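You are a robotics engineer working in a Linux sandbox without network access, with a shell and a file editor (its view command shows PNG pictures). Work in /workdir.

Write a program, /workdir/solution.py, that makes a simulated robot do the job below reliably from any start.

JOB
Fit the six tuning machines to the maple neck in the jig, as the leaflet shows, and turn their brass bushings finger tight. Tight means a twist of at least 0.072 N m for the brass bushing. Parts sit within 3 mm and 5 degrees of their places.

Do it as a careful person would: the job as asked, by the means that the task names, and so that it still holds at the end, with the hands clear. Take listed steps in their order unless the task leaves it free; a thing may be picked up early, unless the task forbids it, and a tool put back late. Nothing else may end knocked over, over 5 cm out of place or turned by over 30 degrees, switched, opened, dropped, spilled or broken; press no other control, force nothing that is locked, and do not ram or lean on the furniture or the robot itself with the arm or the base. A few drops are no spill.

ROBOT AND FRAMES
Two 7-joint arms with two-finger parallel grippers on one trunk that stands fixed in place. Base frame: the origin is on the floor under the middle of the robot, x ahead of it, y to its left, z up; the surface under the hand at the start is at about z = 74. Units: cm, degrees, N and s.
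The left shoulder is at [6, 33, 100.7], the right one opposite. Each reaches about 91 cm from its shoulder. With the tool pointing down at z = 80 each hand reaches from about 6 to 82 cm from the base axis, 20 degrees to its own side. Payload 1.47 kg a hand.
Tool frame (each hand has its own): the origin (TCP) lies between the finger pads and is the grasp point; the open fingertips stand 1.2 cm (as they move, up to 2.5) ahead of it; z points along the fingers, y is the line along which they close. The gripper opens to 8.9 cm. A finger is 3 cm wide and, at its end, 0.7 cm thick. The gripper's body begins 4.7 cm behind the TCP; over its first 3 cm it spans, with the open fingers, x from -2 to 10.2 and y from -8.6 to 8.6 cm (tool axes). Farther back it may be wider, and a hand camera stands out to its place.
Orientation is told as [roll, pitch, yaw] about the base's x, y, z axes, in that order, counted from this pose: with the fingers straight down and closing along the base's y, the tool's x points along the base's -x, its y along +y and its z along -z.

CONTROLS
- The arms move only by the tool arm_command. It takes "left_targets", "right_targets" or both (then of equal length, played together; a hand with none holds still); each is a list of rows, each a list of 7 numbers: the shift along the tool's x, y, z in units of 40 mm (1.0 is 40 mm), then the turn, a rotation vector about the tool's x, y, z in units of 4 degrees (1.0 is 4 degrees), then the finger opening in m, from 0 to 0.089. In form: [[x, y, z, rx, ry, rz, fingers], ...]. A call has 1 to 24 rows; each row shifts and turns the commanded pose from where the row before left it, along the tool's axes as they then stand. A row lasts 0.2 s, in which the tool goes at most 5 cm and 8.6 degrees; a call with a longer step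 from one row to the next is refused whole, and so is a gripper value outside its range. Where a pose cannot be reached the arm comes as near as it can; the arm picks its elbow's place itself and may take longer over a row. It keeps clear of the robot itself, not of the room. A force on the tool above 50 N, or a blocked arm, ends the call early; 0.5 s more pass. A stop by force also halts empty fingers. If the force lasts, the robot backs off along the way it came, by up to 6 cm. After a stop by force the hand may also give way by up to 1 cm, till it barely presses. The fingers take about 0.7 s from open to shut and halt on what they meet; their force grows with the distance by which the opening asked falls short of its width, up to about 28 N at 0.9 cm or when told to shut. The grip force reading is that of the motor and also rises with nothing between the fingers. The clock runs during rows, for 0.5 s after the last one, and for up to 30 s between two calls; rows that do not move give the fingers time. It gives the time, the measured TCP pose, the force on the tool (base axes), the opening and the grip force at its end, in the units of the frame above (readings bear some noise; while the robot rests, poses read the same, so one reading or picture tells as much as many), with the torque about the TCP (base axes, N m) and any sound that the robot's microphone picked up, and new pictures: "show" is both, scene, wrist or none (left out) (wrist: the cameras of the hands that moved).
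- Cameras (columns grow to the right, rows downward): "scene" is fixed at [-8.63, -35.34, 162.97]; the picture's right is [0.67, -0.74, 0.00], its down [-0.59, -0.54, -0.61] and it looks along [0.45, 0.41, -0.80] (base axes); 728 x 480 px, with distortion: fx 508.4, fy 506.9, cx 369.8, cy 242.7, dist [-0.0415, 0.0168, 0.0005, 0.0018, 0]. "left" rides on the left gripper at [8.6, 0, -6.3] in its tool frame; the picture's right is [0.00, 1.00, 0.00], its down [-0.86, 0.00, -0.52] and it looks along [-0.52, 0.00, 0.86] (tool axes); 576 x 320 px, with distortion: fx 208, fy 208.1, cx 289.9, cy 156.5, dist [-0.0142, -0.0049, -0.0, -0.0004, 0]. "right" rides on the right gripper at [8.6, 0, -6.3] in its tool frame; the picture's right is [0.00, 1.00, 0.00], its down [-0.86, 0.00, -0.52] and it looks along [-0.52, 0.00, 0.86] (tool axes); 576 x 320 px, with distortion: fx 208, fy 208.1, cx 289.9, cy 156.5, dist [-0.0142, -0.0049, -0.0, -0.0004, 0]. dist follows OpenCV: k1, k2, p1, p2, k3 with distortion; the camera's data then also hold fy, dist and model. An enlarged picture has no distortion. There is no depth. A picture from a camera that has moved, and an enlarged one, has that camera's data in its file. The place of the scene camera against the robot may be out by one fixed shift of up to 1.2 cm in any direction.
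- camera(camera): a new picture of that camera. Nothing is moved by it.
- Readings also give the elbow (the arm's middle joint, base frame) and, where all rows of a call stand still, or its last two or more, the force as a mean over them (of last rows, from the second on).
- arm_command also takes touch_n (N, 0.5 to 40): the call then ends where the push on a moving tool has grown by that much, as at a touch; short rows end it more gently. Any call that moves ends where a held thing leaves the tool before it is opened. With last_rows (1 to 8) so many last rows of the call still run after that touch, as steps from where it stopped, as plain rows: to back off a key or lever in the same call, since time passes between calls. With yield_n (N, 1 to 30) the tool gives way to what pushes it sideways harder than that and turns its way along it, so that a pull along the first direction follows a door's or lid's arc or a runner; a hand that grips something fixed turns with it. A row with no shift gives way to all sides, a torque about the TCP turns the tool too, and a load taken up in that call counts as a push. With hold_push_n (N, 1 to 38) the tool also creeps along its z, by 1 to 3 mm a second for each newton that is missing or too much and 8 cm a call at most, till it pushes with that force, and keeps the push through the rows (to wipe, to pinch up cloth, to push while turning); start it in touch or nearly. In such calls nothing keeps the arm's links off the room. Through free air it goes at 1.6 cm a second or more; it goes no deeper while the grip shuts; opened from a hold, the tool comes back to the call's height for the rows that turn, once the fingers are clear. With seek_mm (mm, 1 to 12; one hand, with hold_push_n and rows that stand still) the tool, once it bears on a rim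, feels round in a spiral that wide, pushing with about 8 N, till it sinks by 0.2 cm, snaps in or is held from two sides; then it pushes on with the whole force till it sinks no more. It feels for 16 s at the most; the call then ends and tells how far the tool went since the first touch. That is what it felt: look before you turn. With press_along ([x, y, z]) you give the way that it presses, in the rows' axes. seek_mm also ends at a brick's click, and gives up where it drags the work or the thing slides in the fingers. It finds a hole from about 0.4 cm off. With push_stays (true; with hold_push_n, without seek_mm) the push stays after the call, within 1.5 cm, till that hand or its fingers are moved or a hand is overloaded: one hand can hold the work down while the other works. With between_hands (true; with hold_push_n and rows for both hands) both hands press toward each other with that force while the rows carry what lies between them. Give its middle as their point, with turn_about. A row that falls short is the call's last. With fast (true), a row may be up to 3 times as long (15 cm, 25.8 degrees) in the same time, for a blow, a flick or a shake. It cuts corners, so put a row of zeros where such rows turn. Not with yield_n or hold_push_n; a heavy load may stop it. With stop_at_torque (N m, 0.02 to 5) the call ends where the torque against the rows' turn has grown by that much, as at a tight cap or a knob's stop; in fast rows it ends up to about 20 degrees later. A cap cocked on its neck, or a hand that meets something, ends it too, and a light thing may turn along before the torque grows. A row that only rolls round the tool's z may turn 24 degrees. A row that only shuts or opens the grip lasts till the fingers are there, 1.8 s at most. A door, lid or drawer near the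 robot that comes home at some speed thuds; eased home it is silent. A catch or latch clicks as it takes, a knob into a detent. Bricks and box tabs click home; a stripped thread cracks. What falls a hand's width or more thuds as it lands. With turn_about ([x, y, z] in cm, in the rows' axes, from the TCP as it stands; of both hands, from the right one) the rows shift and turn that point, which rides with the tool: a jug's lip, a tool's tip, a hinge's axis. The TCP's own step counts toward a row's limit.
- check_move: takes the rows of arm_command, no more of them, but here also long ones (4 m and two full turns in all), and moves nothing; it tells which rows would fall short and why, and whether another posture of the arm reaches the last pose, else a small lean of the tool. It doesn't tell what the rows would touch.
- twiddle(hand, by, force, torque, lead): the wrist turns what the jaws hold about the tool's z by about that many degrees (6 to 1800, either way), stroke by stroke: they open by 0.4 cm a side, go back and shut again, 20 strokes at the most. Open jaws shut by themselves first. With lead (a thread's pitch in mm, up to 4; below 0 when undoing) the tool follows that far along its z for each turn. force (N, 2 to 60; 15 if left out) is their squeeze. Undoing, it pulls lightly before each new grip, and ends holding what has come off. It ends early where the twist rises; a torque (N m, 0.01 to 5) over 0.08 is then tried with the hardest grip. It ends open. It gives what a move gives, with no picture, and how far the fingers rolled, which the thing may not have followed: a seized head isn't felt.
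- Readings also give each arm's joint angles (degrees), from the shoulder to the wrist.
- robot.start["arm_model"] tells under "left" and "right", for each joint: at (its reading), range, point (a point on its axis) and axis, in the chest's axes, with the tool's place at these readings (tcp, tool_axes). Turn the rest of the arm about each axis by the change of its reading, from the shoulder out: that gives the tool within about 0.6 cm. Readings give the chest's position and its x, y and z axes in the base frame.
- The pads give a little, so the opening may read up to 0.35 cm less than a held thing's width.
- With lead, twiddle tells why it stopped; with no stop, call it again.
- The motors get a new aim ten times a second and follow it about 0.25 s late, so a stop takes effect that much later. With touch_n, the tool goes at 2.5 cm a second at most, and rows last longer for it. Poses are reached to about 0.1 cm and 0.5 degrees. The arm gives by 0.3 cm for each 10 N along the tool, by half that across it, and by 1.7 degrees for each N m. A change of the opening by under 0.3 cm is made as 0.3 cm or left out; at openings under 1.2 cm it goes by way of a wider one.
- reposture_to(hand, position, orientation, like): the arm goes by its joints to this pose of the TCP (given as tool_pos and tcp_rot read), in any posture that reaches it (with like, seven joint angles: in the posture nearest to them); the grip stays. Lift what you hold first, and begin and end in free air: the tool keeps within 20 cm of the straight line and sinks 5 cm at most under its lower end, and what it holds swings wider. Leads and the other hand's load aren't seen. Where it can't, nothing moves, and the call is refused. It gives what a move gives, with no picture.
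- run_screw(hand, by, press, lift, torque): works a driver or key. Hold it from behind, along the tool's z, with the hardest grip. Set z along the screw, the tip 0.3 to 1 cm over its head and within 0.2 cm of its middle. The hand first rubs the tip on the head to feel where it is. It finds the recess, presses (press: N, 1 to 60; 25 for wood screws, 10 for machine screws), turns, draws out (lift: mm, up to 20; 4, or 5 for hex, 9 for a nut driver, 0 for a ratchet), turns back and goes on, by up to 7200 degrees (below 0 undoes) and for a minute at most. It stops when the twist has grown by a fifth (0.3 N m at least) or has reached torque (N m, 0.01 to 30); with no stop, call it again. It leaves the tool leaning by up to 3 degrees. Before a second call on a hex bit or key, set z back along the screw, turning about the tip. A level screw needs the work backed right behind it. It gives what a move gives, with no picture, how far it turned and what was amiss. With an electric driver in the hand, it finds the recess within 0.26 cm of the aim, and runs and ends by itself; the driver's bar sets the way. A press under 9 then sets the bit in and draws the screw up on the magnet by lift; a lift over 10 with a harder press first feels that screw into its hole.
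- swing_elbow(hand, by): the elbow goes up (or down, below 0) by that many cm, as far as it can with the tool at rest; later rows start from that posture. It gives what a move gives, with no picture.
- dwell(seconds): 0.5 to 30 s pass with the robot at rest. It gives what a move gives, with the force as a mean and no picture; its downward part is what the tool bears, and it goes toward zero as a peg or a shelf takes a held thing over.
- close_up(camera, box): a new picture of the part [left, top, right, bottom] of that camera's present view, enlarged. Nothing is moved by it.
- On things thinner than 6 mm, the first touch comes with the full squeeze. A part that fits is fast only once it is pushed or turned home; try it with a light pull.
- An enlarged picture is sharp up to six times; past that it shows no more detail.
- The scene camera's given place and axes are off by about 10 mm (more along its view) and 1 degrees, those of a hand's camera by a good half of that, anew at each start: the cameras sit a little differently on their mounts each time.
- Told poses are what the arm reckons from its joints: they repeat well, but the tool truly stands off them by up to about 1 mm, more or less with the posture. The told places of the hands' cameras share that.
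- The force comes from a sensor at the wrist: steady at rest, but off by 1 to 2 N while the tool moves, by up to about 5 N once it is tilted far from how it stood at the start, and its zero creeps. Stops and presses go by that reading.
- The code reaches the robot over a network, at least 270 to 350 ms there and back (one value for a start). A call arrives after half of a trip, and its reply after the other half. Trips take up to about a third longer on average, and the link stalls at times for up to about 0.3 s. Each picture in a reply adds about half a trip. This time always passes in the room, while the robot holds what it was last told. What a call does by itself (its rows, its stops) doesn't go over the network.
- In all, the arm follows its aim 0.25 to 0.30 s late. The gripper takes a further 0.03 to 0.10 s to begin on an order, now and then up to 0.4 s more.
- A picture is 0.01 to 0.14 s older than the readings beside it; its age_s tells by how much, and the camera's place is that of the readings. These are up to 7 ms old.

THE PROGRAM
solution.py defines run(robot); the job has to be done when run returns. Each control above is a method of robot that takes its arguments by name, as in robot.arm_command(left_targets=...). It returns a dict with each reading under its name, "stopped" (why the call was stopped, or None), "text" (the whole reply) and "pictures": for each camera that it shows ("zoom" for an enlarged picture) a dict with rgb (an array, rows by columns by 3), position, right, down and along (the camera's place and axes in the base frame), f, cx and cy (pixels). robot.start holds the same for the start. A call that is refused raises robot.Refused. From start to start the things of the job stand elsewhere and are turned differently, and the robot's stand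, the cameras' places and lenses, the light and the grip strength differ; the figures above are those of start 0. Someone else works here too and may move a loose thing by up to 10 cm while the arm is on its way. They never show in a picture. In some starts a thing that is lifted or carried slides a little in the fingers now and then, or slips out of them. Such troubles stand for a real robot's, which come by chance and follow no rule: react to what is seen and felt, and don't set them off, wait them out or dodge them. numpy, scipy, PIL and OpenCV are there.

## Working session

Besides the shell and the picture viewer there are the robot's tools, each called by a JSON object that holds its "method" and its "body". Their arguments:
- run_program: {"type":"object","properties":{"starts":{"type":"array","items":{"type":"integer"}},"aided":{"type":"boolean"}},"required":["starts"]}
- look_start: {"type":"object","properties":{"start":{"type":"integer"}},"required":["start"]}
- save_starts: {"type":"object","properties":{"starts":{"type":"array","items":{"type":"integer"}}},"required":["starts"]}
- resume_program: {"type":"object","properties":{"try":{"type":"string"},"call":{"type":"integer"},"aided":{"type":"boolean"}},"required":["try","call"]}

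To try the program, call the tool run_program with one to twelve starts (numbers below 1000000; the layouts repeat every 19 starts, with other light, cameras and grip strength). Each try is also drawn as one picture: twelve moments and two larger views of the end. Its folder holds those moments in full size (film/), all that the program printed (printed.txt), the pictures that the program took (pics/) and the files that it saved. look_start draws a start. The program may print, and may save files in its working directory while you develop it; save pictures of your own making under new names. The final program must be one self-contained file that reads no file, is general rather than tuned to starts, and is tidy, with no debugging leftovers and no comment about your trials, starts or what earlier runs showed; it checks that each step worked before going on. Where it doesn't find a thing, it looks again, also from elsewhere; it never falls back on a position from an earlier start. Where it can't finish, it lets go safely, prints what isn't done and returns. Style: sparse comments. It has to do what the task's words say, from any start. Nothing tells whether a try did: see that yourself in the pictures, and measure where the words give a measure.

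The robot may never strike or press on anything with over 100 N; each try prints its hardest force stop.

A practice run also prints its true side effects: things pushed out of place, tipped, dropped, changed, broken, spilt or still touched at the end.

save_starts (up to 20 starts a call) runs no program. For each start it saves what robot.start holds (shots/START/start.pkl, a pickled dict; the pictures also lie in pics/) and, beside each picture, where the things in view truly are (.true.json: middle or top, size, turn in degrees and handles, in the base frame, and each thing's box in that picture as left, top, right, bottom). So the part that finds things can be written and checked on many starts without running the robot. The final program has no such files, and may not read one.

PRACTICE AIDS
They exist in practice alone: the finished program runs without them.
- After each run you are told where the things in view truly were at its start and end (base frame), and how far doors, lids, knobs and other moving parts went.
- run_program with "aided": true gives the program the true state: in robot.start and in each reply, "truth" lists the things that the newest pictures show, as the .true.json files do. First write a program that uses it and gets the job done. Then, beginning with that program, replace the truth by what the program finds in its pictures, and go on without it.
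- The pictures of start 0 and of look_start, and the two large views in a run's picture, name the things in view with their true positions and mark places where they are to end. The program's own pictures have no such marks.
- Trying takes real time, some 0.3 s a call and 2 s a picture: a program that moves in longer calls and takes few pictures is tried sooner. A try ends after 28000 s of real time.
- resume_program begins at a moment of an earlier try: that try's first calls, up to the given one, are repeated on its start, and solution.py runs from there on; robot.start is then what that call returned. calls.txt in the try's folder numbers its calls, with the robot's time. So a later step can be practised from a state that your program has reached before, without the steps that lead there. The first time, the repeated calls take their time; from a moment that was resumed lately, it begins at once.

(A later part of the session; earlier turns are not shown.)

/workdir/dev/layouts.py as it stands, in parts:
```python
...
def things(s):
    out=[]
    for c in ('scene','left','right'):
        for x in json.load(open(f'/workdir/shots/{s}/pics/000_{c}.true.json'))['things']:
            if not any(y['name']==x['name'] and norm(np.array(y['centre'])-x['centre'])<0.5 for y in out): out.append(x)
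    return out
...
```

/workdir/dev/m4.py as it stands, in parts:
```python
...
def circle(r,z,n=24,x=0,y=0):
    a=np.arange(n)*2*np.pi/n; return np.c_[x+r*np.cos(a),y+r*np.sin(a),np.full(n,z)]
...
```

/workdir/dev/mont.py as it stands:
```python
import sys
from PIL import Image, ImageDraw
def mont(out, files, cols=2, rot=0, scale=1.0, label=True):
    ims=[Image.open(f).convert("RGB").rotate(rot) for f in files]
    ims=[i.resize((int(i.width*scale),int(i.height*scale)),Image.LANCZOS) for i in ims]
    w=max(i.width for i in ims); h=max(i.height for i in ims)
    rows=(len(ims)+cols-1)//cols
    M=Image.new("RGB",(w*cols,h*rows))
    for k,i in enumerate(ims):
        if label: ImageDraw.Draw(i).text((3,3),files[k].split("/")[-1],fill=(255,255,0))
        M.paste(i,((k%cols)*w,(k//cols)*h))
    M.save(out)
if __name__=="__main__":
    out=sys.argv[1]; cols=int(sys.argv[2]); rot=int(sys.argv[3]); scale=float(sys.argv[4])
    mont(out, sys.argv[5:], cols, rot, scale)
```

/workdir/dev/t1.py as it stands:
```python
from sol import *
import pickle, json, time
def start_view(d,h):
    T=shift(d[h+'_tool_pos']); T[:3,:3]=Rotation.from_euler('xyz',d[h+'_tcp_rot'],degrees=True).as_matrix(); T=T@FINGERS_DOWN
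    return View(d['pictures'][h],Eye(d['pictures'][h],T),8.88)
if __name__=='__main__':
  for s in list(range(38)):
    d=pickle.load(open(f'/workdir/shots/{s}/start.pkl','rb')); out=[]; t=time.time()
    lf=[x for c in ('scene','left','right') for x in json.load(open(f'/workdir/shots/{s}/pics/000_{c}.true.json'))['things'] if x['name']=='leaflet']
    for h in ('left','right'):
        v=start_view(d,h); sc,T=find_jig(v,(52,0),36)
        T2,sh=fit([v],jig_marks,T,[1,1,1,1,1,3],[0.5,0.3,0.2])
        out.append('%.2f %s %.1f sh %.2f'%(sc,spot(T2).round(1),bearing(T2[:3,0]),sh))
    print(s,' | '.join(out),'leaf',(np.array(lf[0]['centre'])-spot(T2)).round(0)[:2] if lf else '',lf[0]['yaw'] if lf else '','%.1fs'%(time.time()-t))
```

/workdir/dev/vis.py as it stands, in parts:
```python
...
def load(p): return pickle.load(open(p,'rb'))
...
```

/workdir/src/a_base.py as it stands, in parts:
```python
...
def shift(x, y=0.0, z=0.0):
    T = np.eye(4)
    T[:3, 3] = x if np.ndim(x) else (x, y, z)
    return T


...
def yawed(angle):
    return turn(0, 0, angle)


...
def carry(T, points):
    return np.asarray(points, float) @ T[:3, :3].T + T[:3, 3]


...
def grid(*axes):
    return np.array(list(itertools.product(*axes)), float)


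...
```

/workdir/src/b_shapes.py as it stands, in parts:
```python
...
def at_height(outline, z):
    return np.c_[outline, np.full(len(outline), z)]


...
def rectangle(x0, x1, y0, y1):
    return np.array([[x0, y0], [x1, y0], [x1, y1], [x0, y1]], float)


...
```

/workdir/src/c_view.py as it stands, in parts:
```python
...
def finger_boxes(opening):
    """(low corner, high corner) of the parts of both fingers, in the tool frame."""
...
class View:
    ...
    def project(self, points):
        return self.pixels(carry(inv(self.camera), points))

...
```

View /tmp/lay.png

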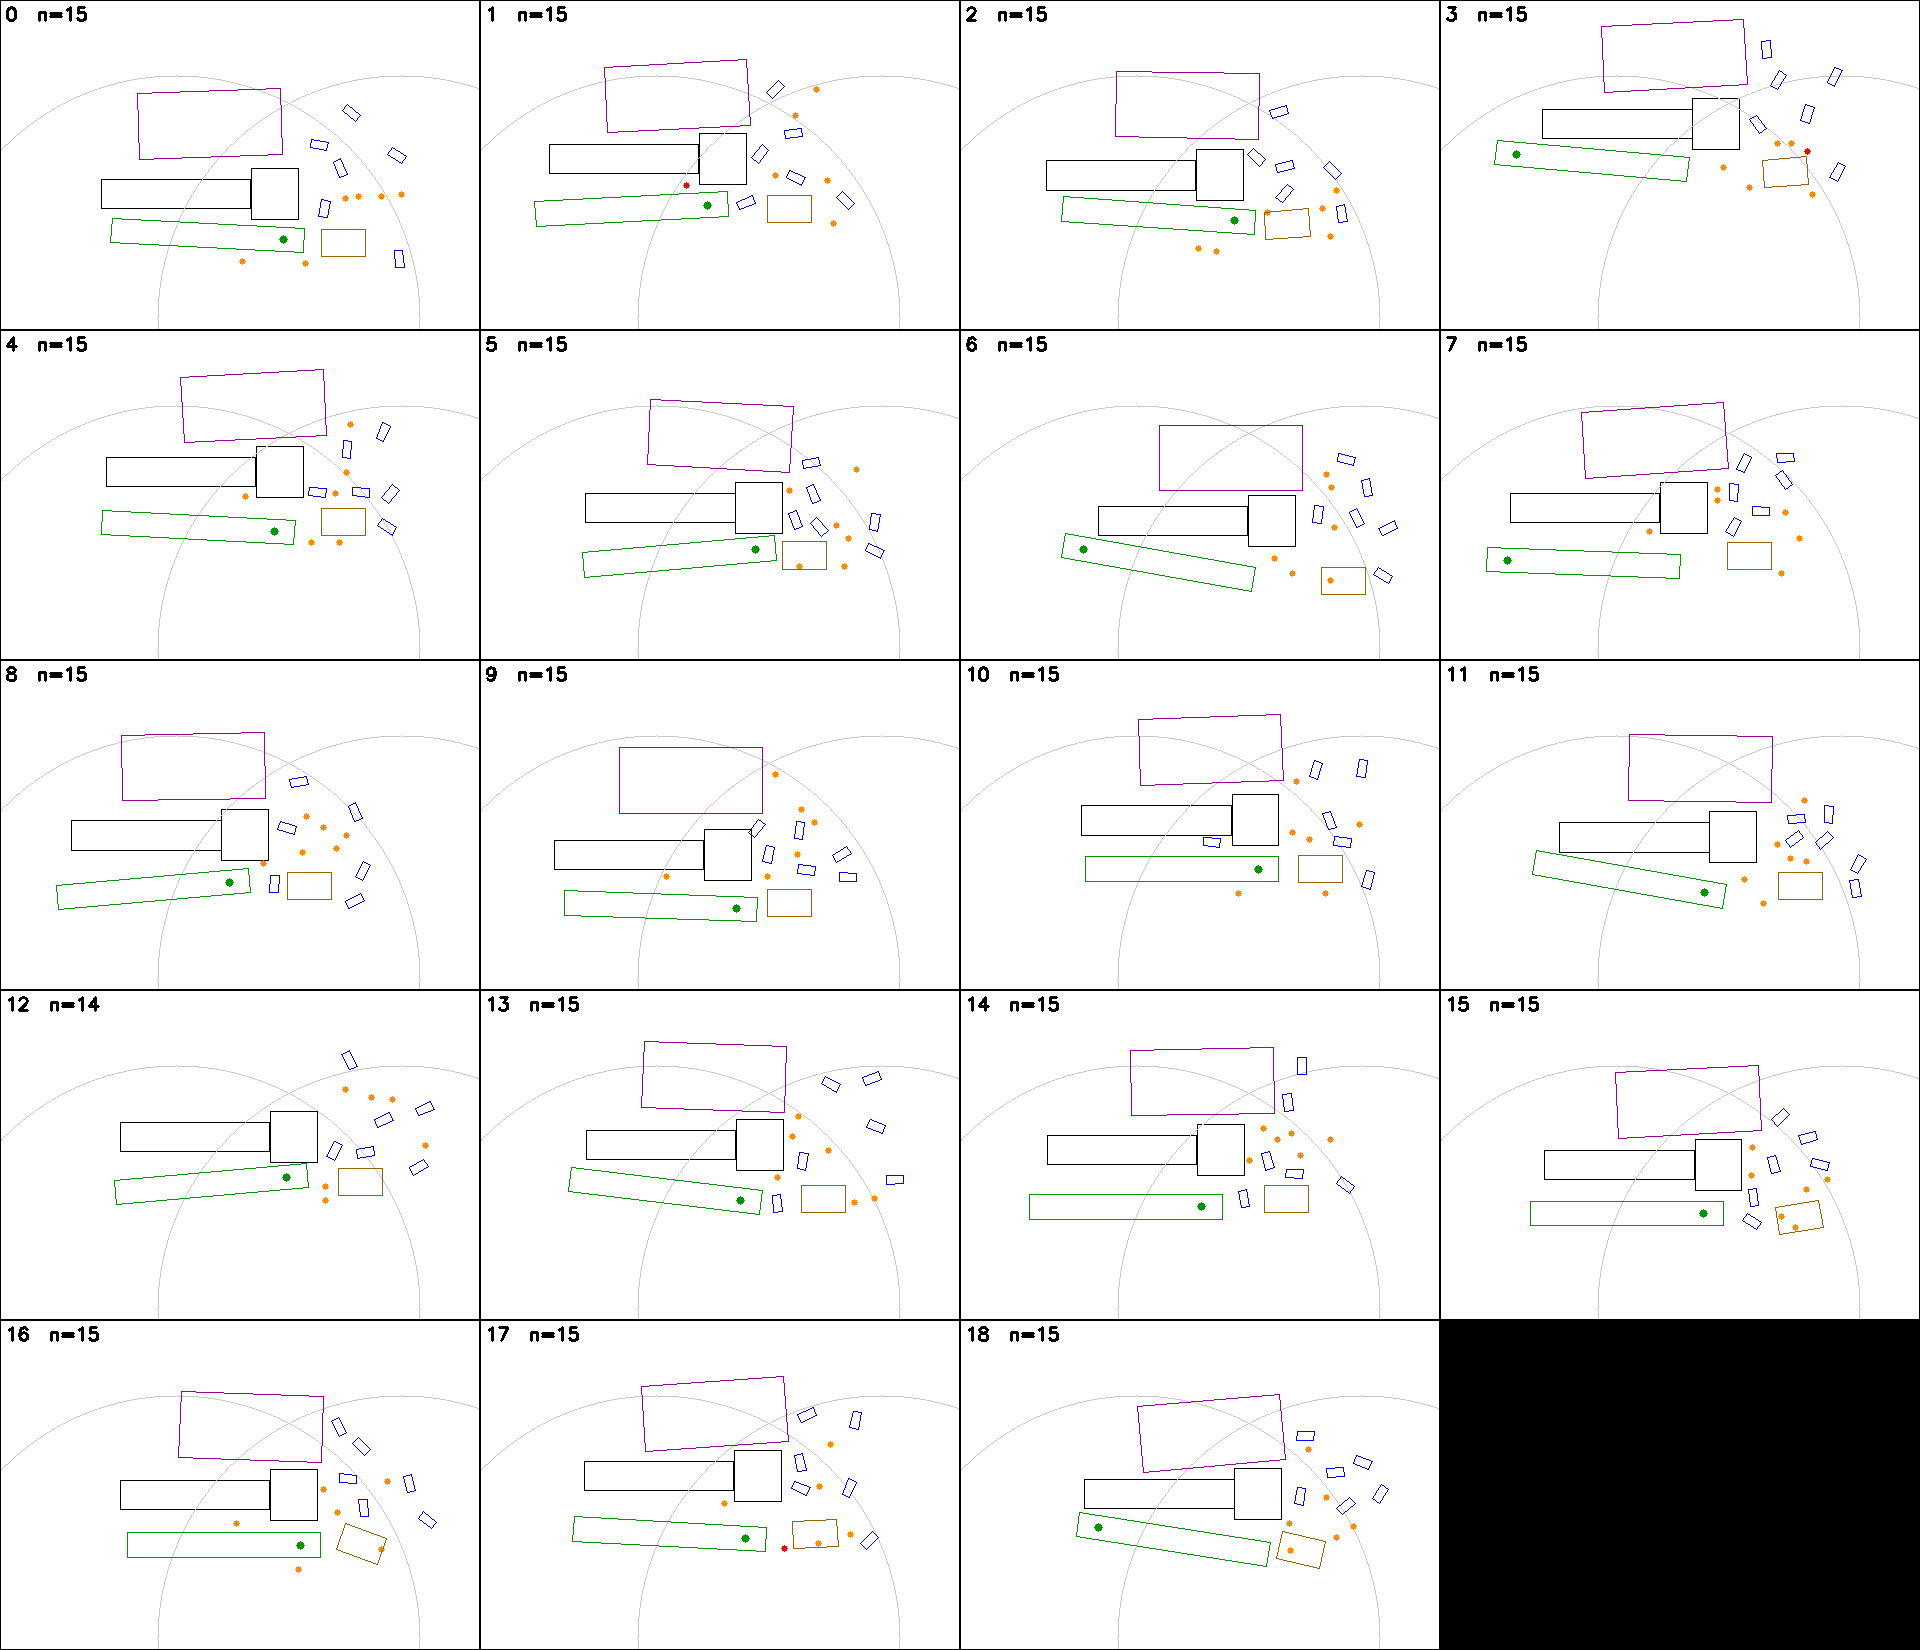

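```bash
cd /workdir && ls runs/006_start0 runs/007_start0 runs/009_start0 runs/010_start0 | tr '\n' ' ' && python3 dev/mont.py /tmp/m.png 3 0 1 runs/006_start0/t{0,1,2,3,4,7}.png runs/006_start0/b{0,1,2}.png runs/009_start0/b{0,1,3}.png
```

```text
runs/006_start0: all.pkl all.png b0.pkl b0.png b1.pkl b1.png b2.pkl b2.png b3.pkl b3.png b4.pkl b4.png calls.txt e0.pkl e0.png e1.pkl e1.png e2.pkl e2.png f0.pkl f0.png f12.pkl f12.png f20.pkl f20.png f5.pkl f5.png f50.pkl f50.png film film.png h0.pkl h0.png h1.pkl h1.png h2.pkl h2.png h3.pkl h3.png j0.pkl j0.png j1.pkl j1.png j10.pkl j10.png j2.pkl j2.png j3.pkl j3.png j4.pkl j4.png j5.pkl j5.png j6.pkl j6.png j7.pkl j7.png j8.pkl j8.png j9.pkl j9.png lj0.pkl lj0.png lj1.pkl lj1.png lj2.pkl lj2.png lj3.pkl lj3.png lj4.pkl lj4.png n0.pkl n0.png n1.pkl n1.png n2.pkl n2.png n3.pkl n3.png pics pk0.pkl pk0.png pk1.pkl pk1.png printed.txt solution.py t0.pkl t0.png t1.pkl t1.png t2.pkl t2.png t3.pkl t3.png t4.pkl t4.png t5.pkl t5.png t6.pkl t6.png t7.pkl t7.png  runs/007_start0: a0.pkl a0.png a1.pkl a1.png a2.pkl a2.png a3.pkl a3.png a4.pkl a4.png a5.pkl a5.png b0.pkl b0.png b1.pkl b1.png b2.pkl b2.png b3.pkl b3.png b4.pkl b4.png b5.pkl b5.png c0.pkl c0.png c1.pkl c1.png c2.pkl c2.png c3.pkl c3.png c4.pkl c4.png c5.pkl c5.png calls.txt d0.pkl d0.png d1.pkl d1.png d2.pkl d2.png d3.pkl d3.png d4.pkl d4.png d5.pkl d5.png end.pkl end.png film film.png pics printed.txt solution.py  runs/009_start0: b0.pkl b0.png b1.pkl b1.png b2.pkl b2.png b3.pkl b3.png calls.txt film film.png n0.pkl n0.png n1.pkl n1.png n2.pkl n2.png n3.pkl n3.png n4.pkl n4.png pics printed.txt solution.py  runs/010_start0: b0.pkl b0.png calls.txt film film.png pics printed.txt solution.py t0.pkl t0.png t1.pkl t1.png t2.pkl t2.png t3.pkl t3.png t4.pkl t4.png 
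```

View /tmp/m.png

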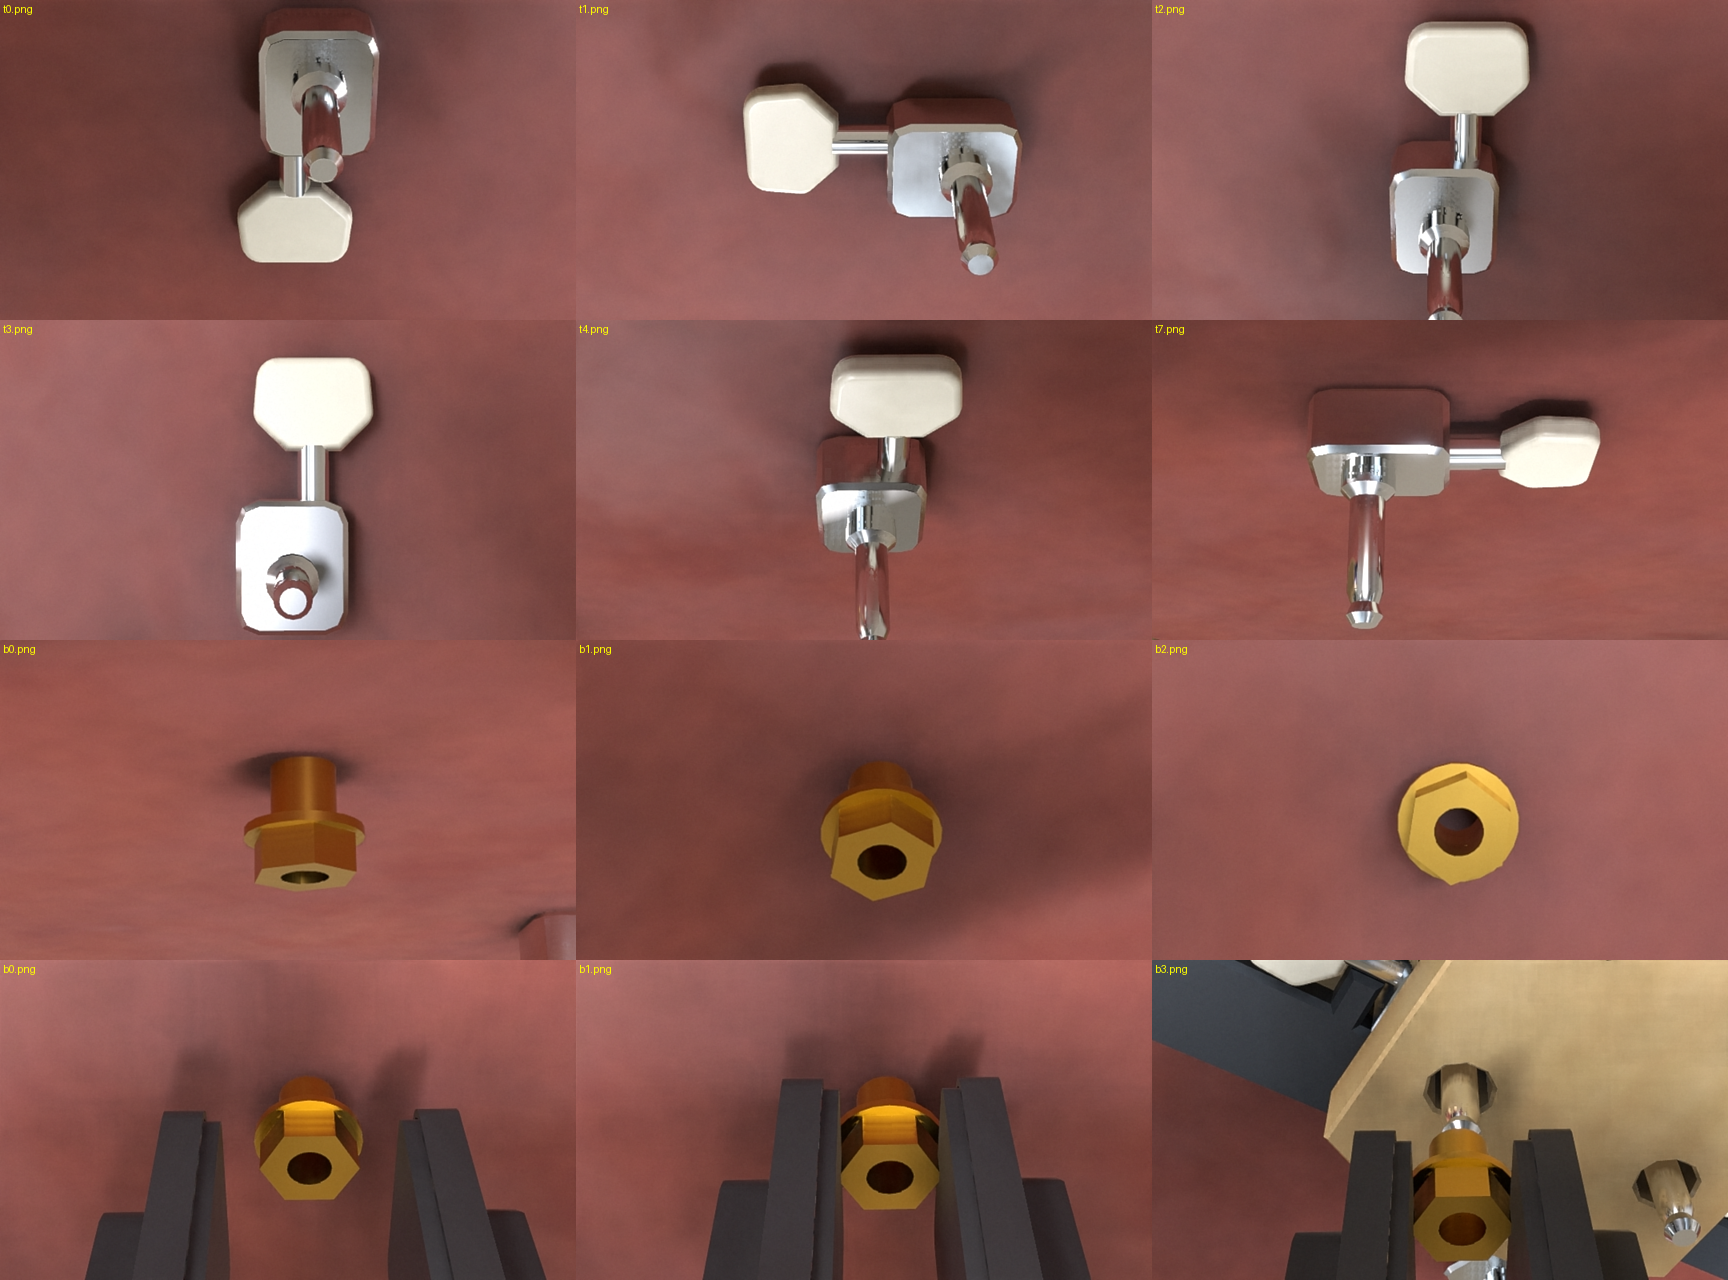

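```bash
cd /workdir && python3 dev/mont.py /tmp/m.png 3 0 0.85 shots/{1,3,5,9,14,18}/pics/000_scene.png && python3 dev/mont.py /tmp/m2.png 3 180 1 shots/{1,3,5}/pics/000_left.png shots/{1,3,5}/pics/000_right.png runs/006_start0/all.png shots/{9,18}/pics/000_right.png
```

```text
(no output)
```

View /tmp/m.png

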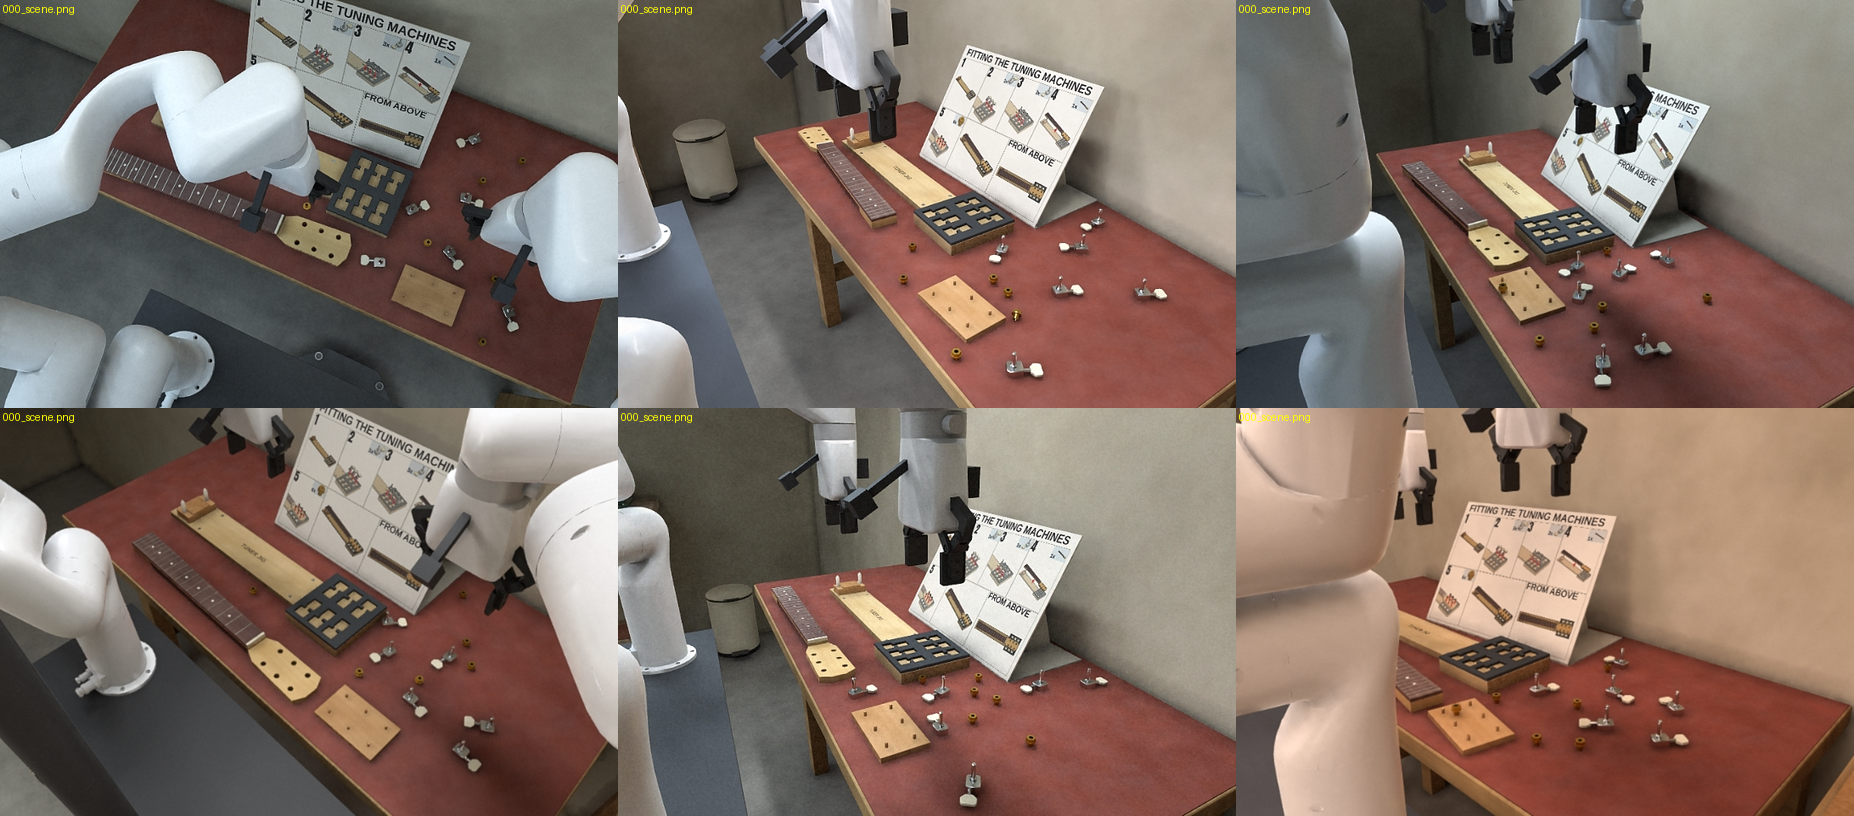

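View /tmp/m2.png

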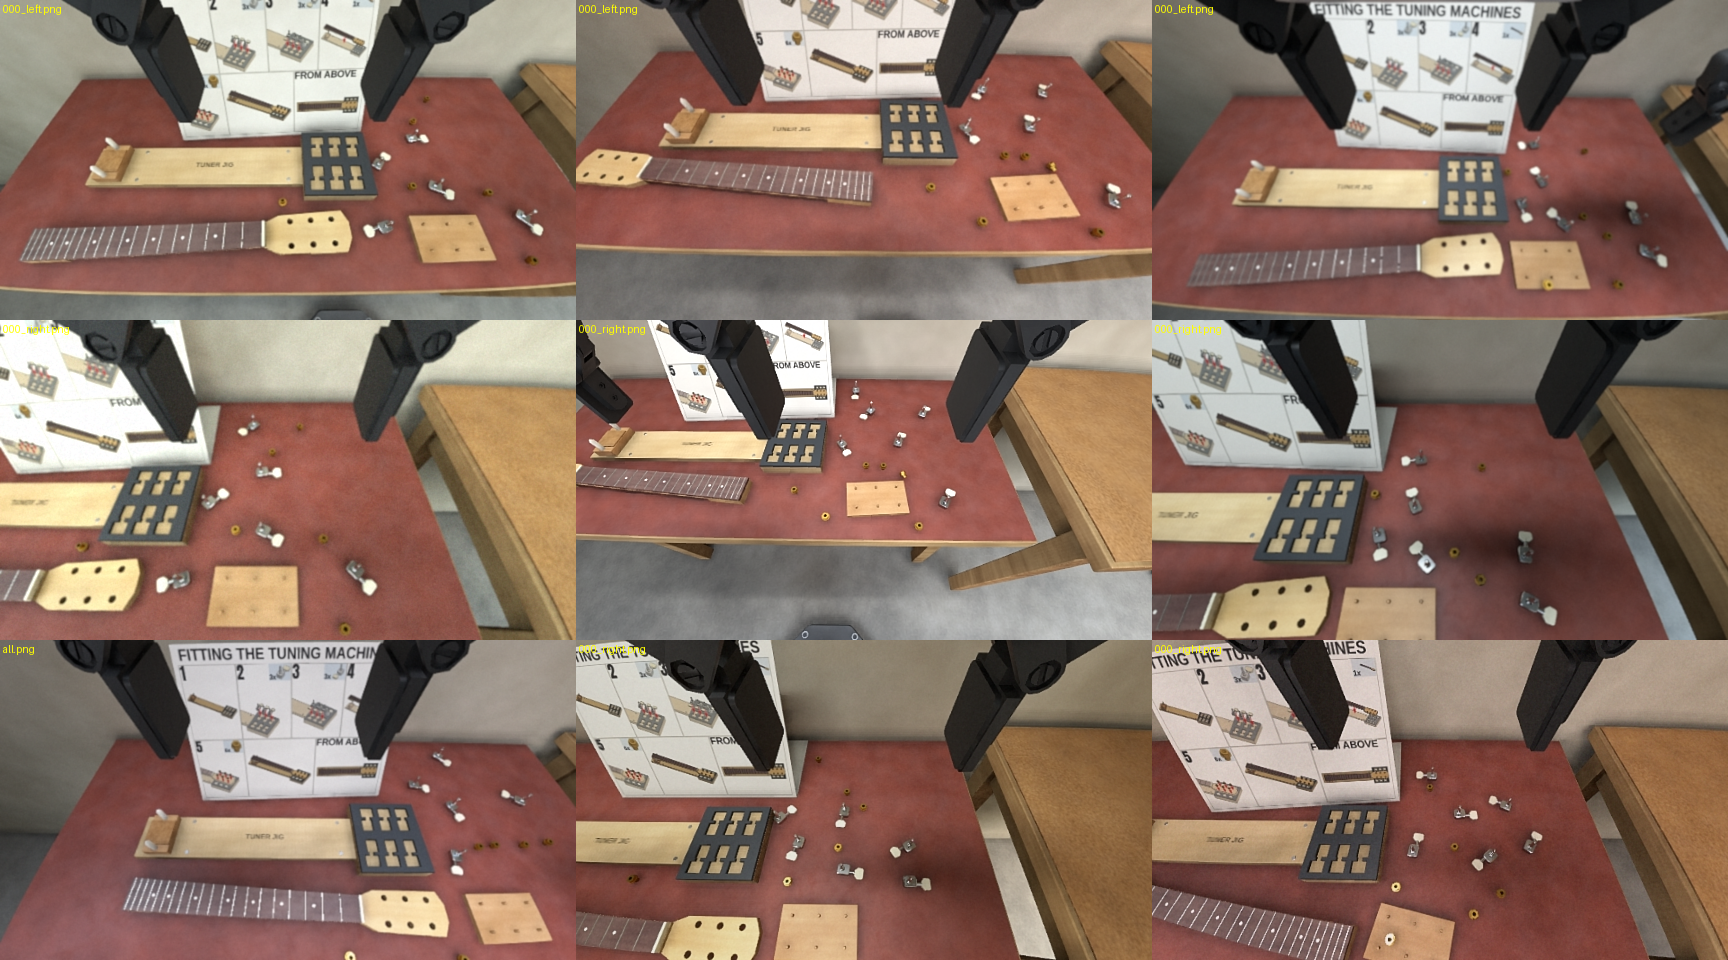

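```bash
cd /workdir && cat > dev/t2.py <<'E'
from layouts import *
def sheet(L,lean):
    up=np.array([np.sin(np.radians(lean)),0,np.cos(np.radians(lean))])
    return np.array([[0,-21,0],[0,21,0],[0,21,0]+up*L,[0,-21,0]+up*L],float)
tiles=[]
for s,h in [(0,'left'),(5,'left'),(9,'right'),(18,'right'),(3,'right'),(14,'left')]:
    d=pickle.load(open(f'/workdir/shots/{s}/start.pkl','rb')); v=start_view(d,h)
    lf=[x for x in things(s) if x['name']=='leaflet'][0]
    T=shift(lf['centre'][0],lf['centre'][1],74)@yawed(lf['yaw']+90)@shift(-19.3/2,0,0)
    im=cv2.resize(v.rgb.astype(np.uint8),None,fx=1.5,fy=1.5)
    def draw(P,c):
        P=np.vstack([np.linspace(a,b,20) for a,b in zip(P,np.roll(P,-1,0))])
        for u in v.project(P): cv2.circle(im,tuple(np.round((u+.5)*1.5-.5).astype(int).tolist()),1,c,-1)
    draw(carry(T,sheet(29.7,27)),(0,255,0)); draw(carry(T,at_height(rectangle(0,19.3,-21,21),0)),(0,255,255))
    for lo,hi in finger_boxes(v.opening):
        c=grid(*zip(lo,hi)); uv=v.project(carry(v.tool,c))*1.5
        cv2.polylines(im,[cv2.convexHull(uv.astype(np.int32))],True,(255,255,0),1)
    tiles.append(im[::-1,::-1,::-1])
cv2.imwrite('/tmp/m.png',np.vstack([np.hstack(tiles[i:i+2]) for i in range(0,6,2)]))
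E
cd dev && python3 t2.py
```

```text
(no output)
```

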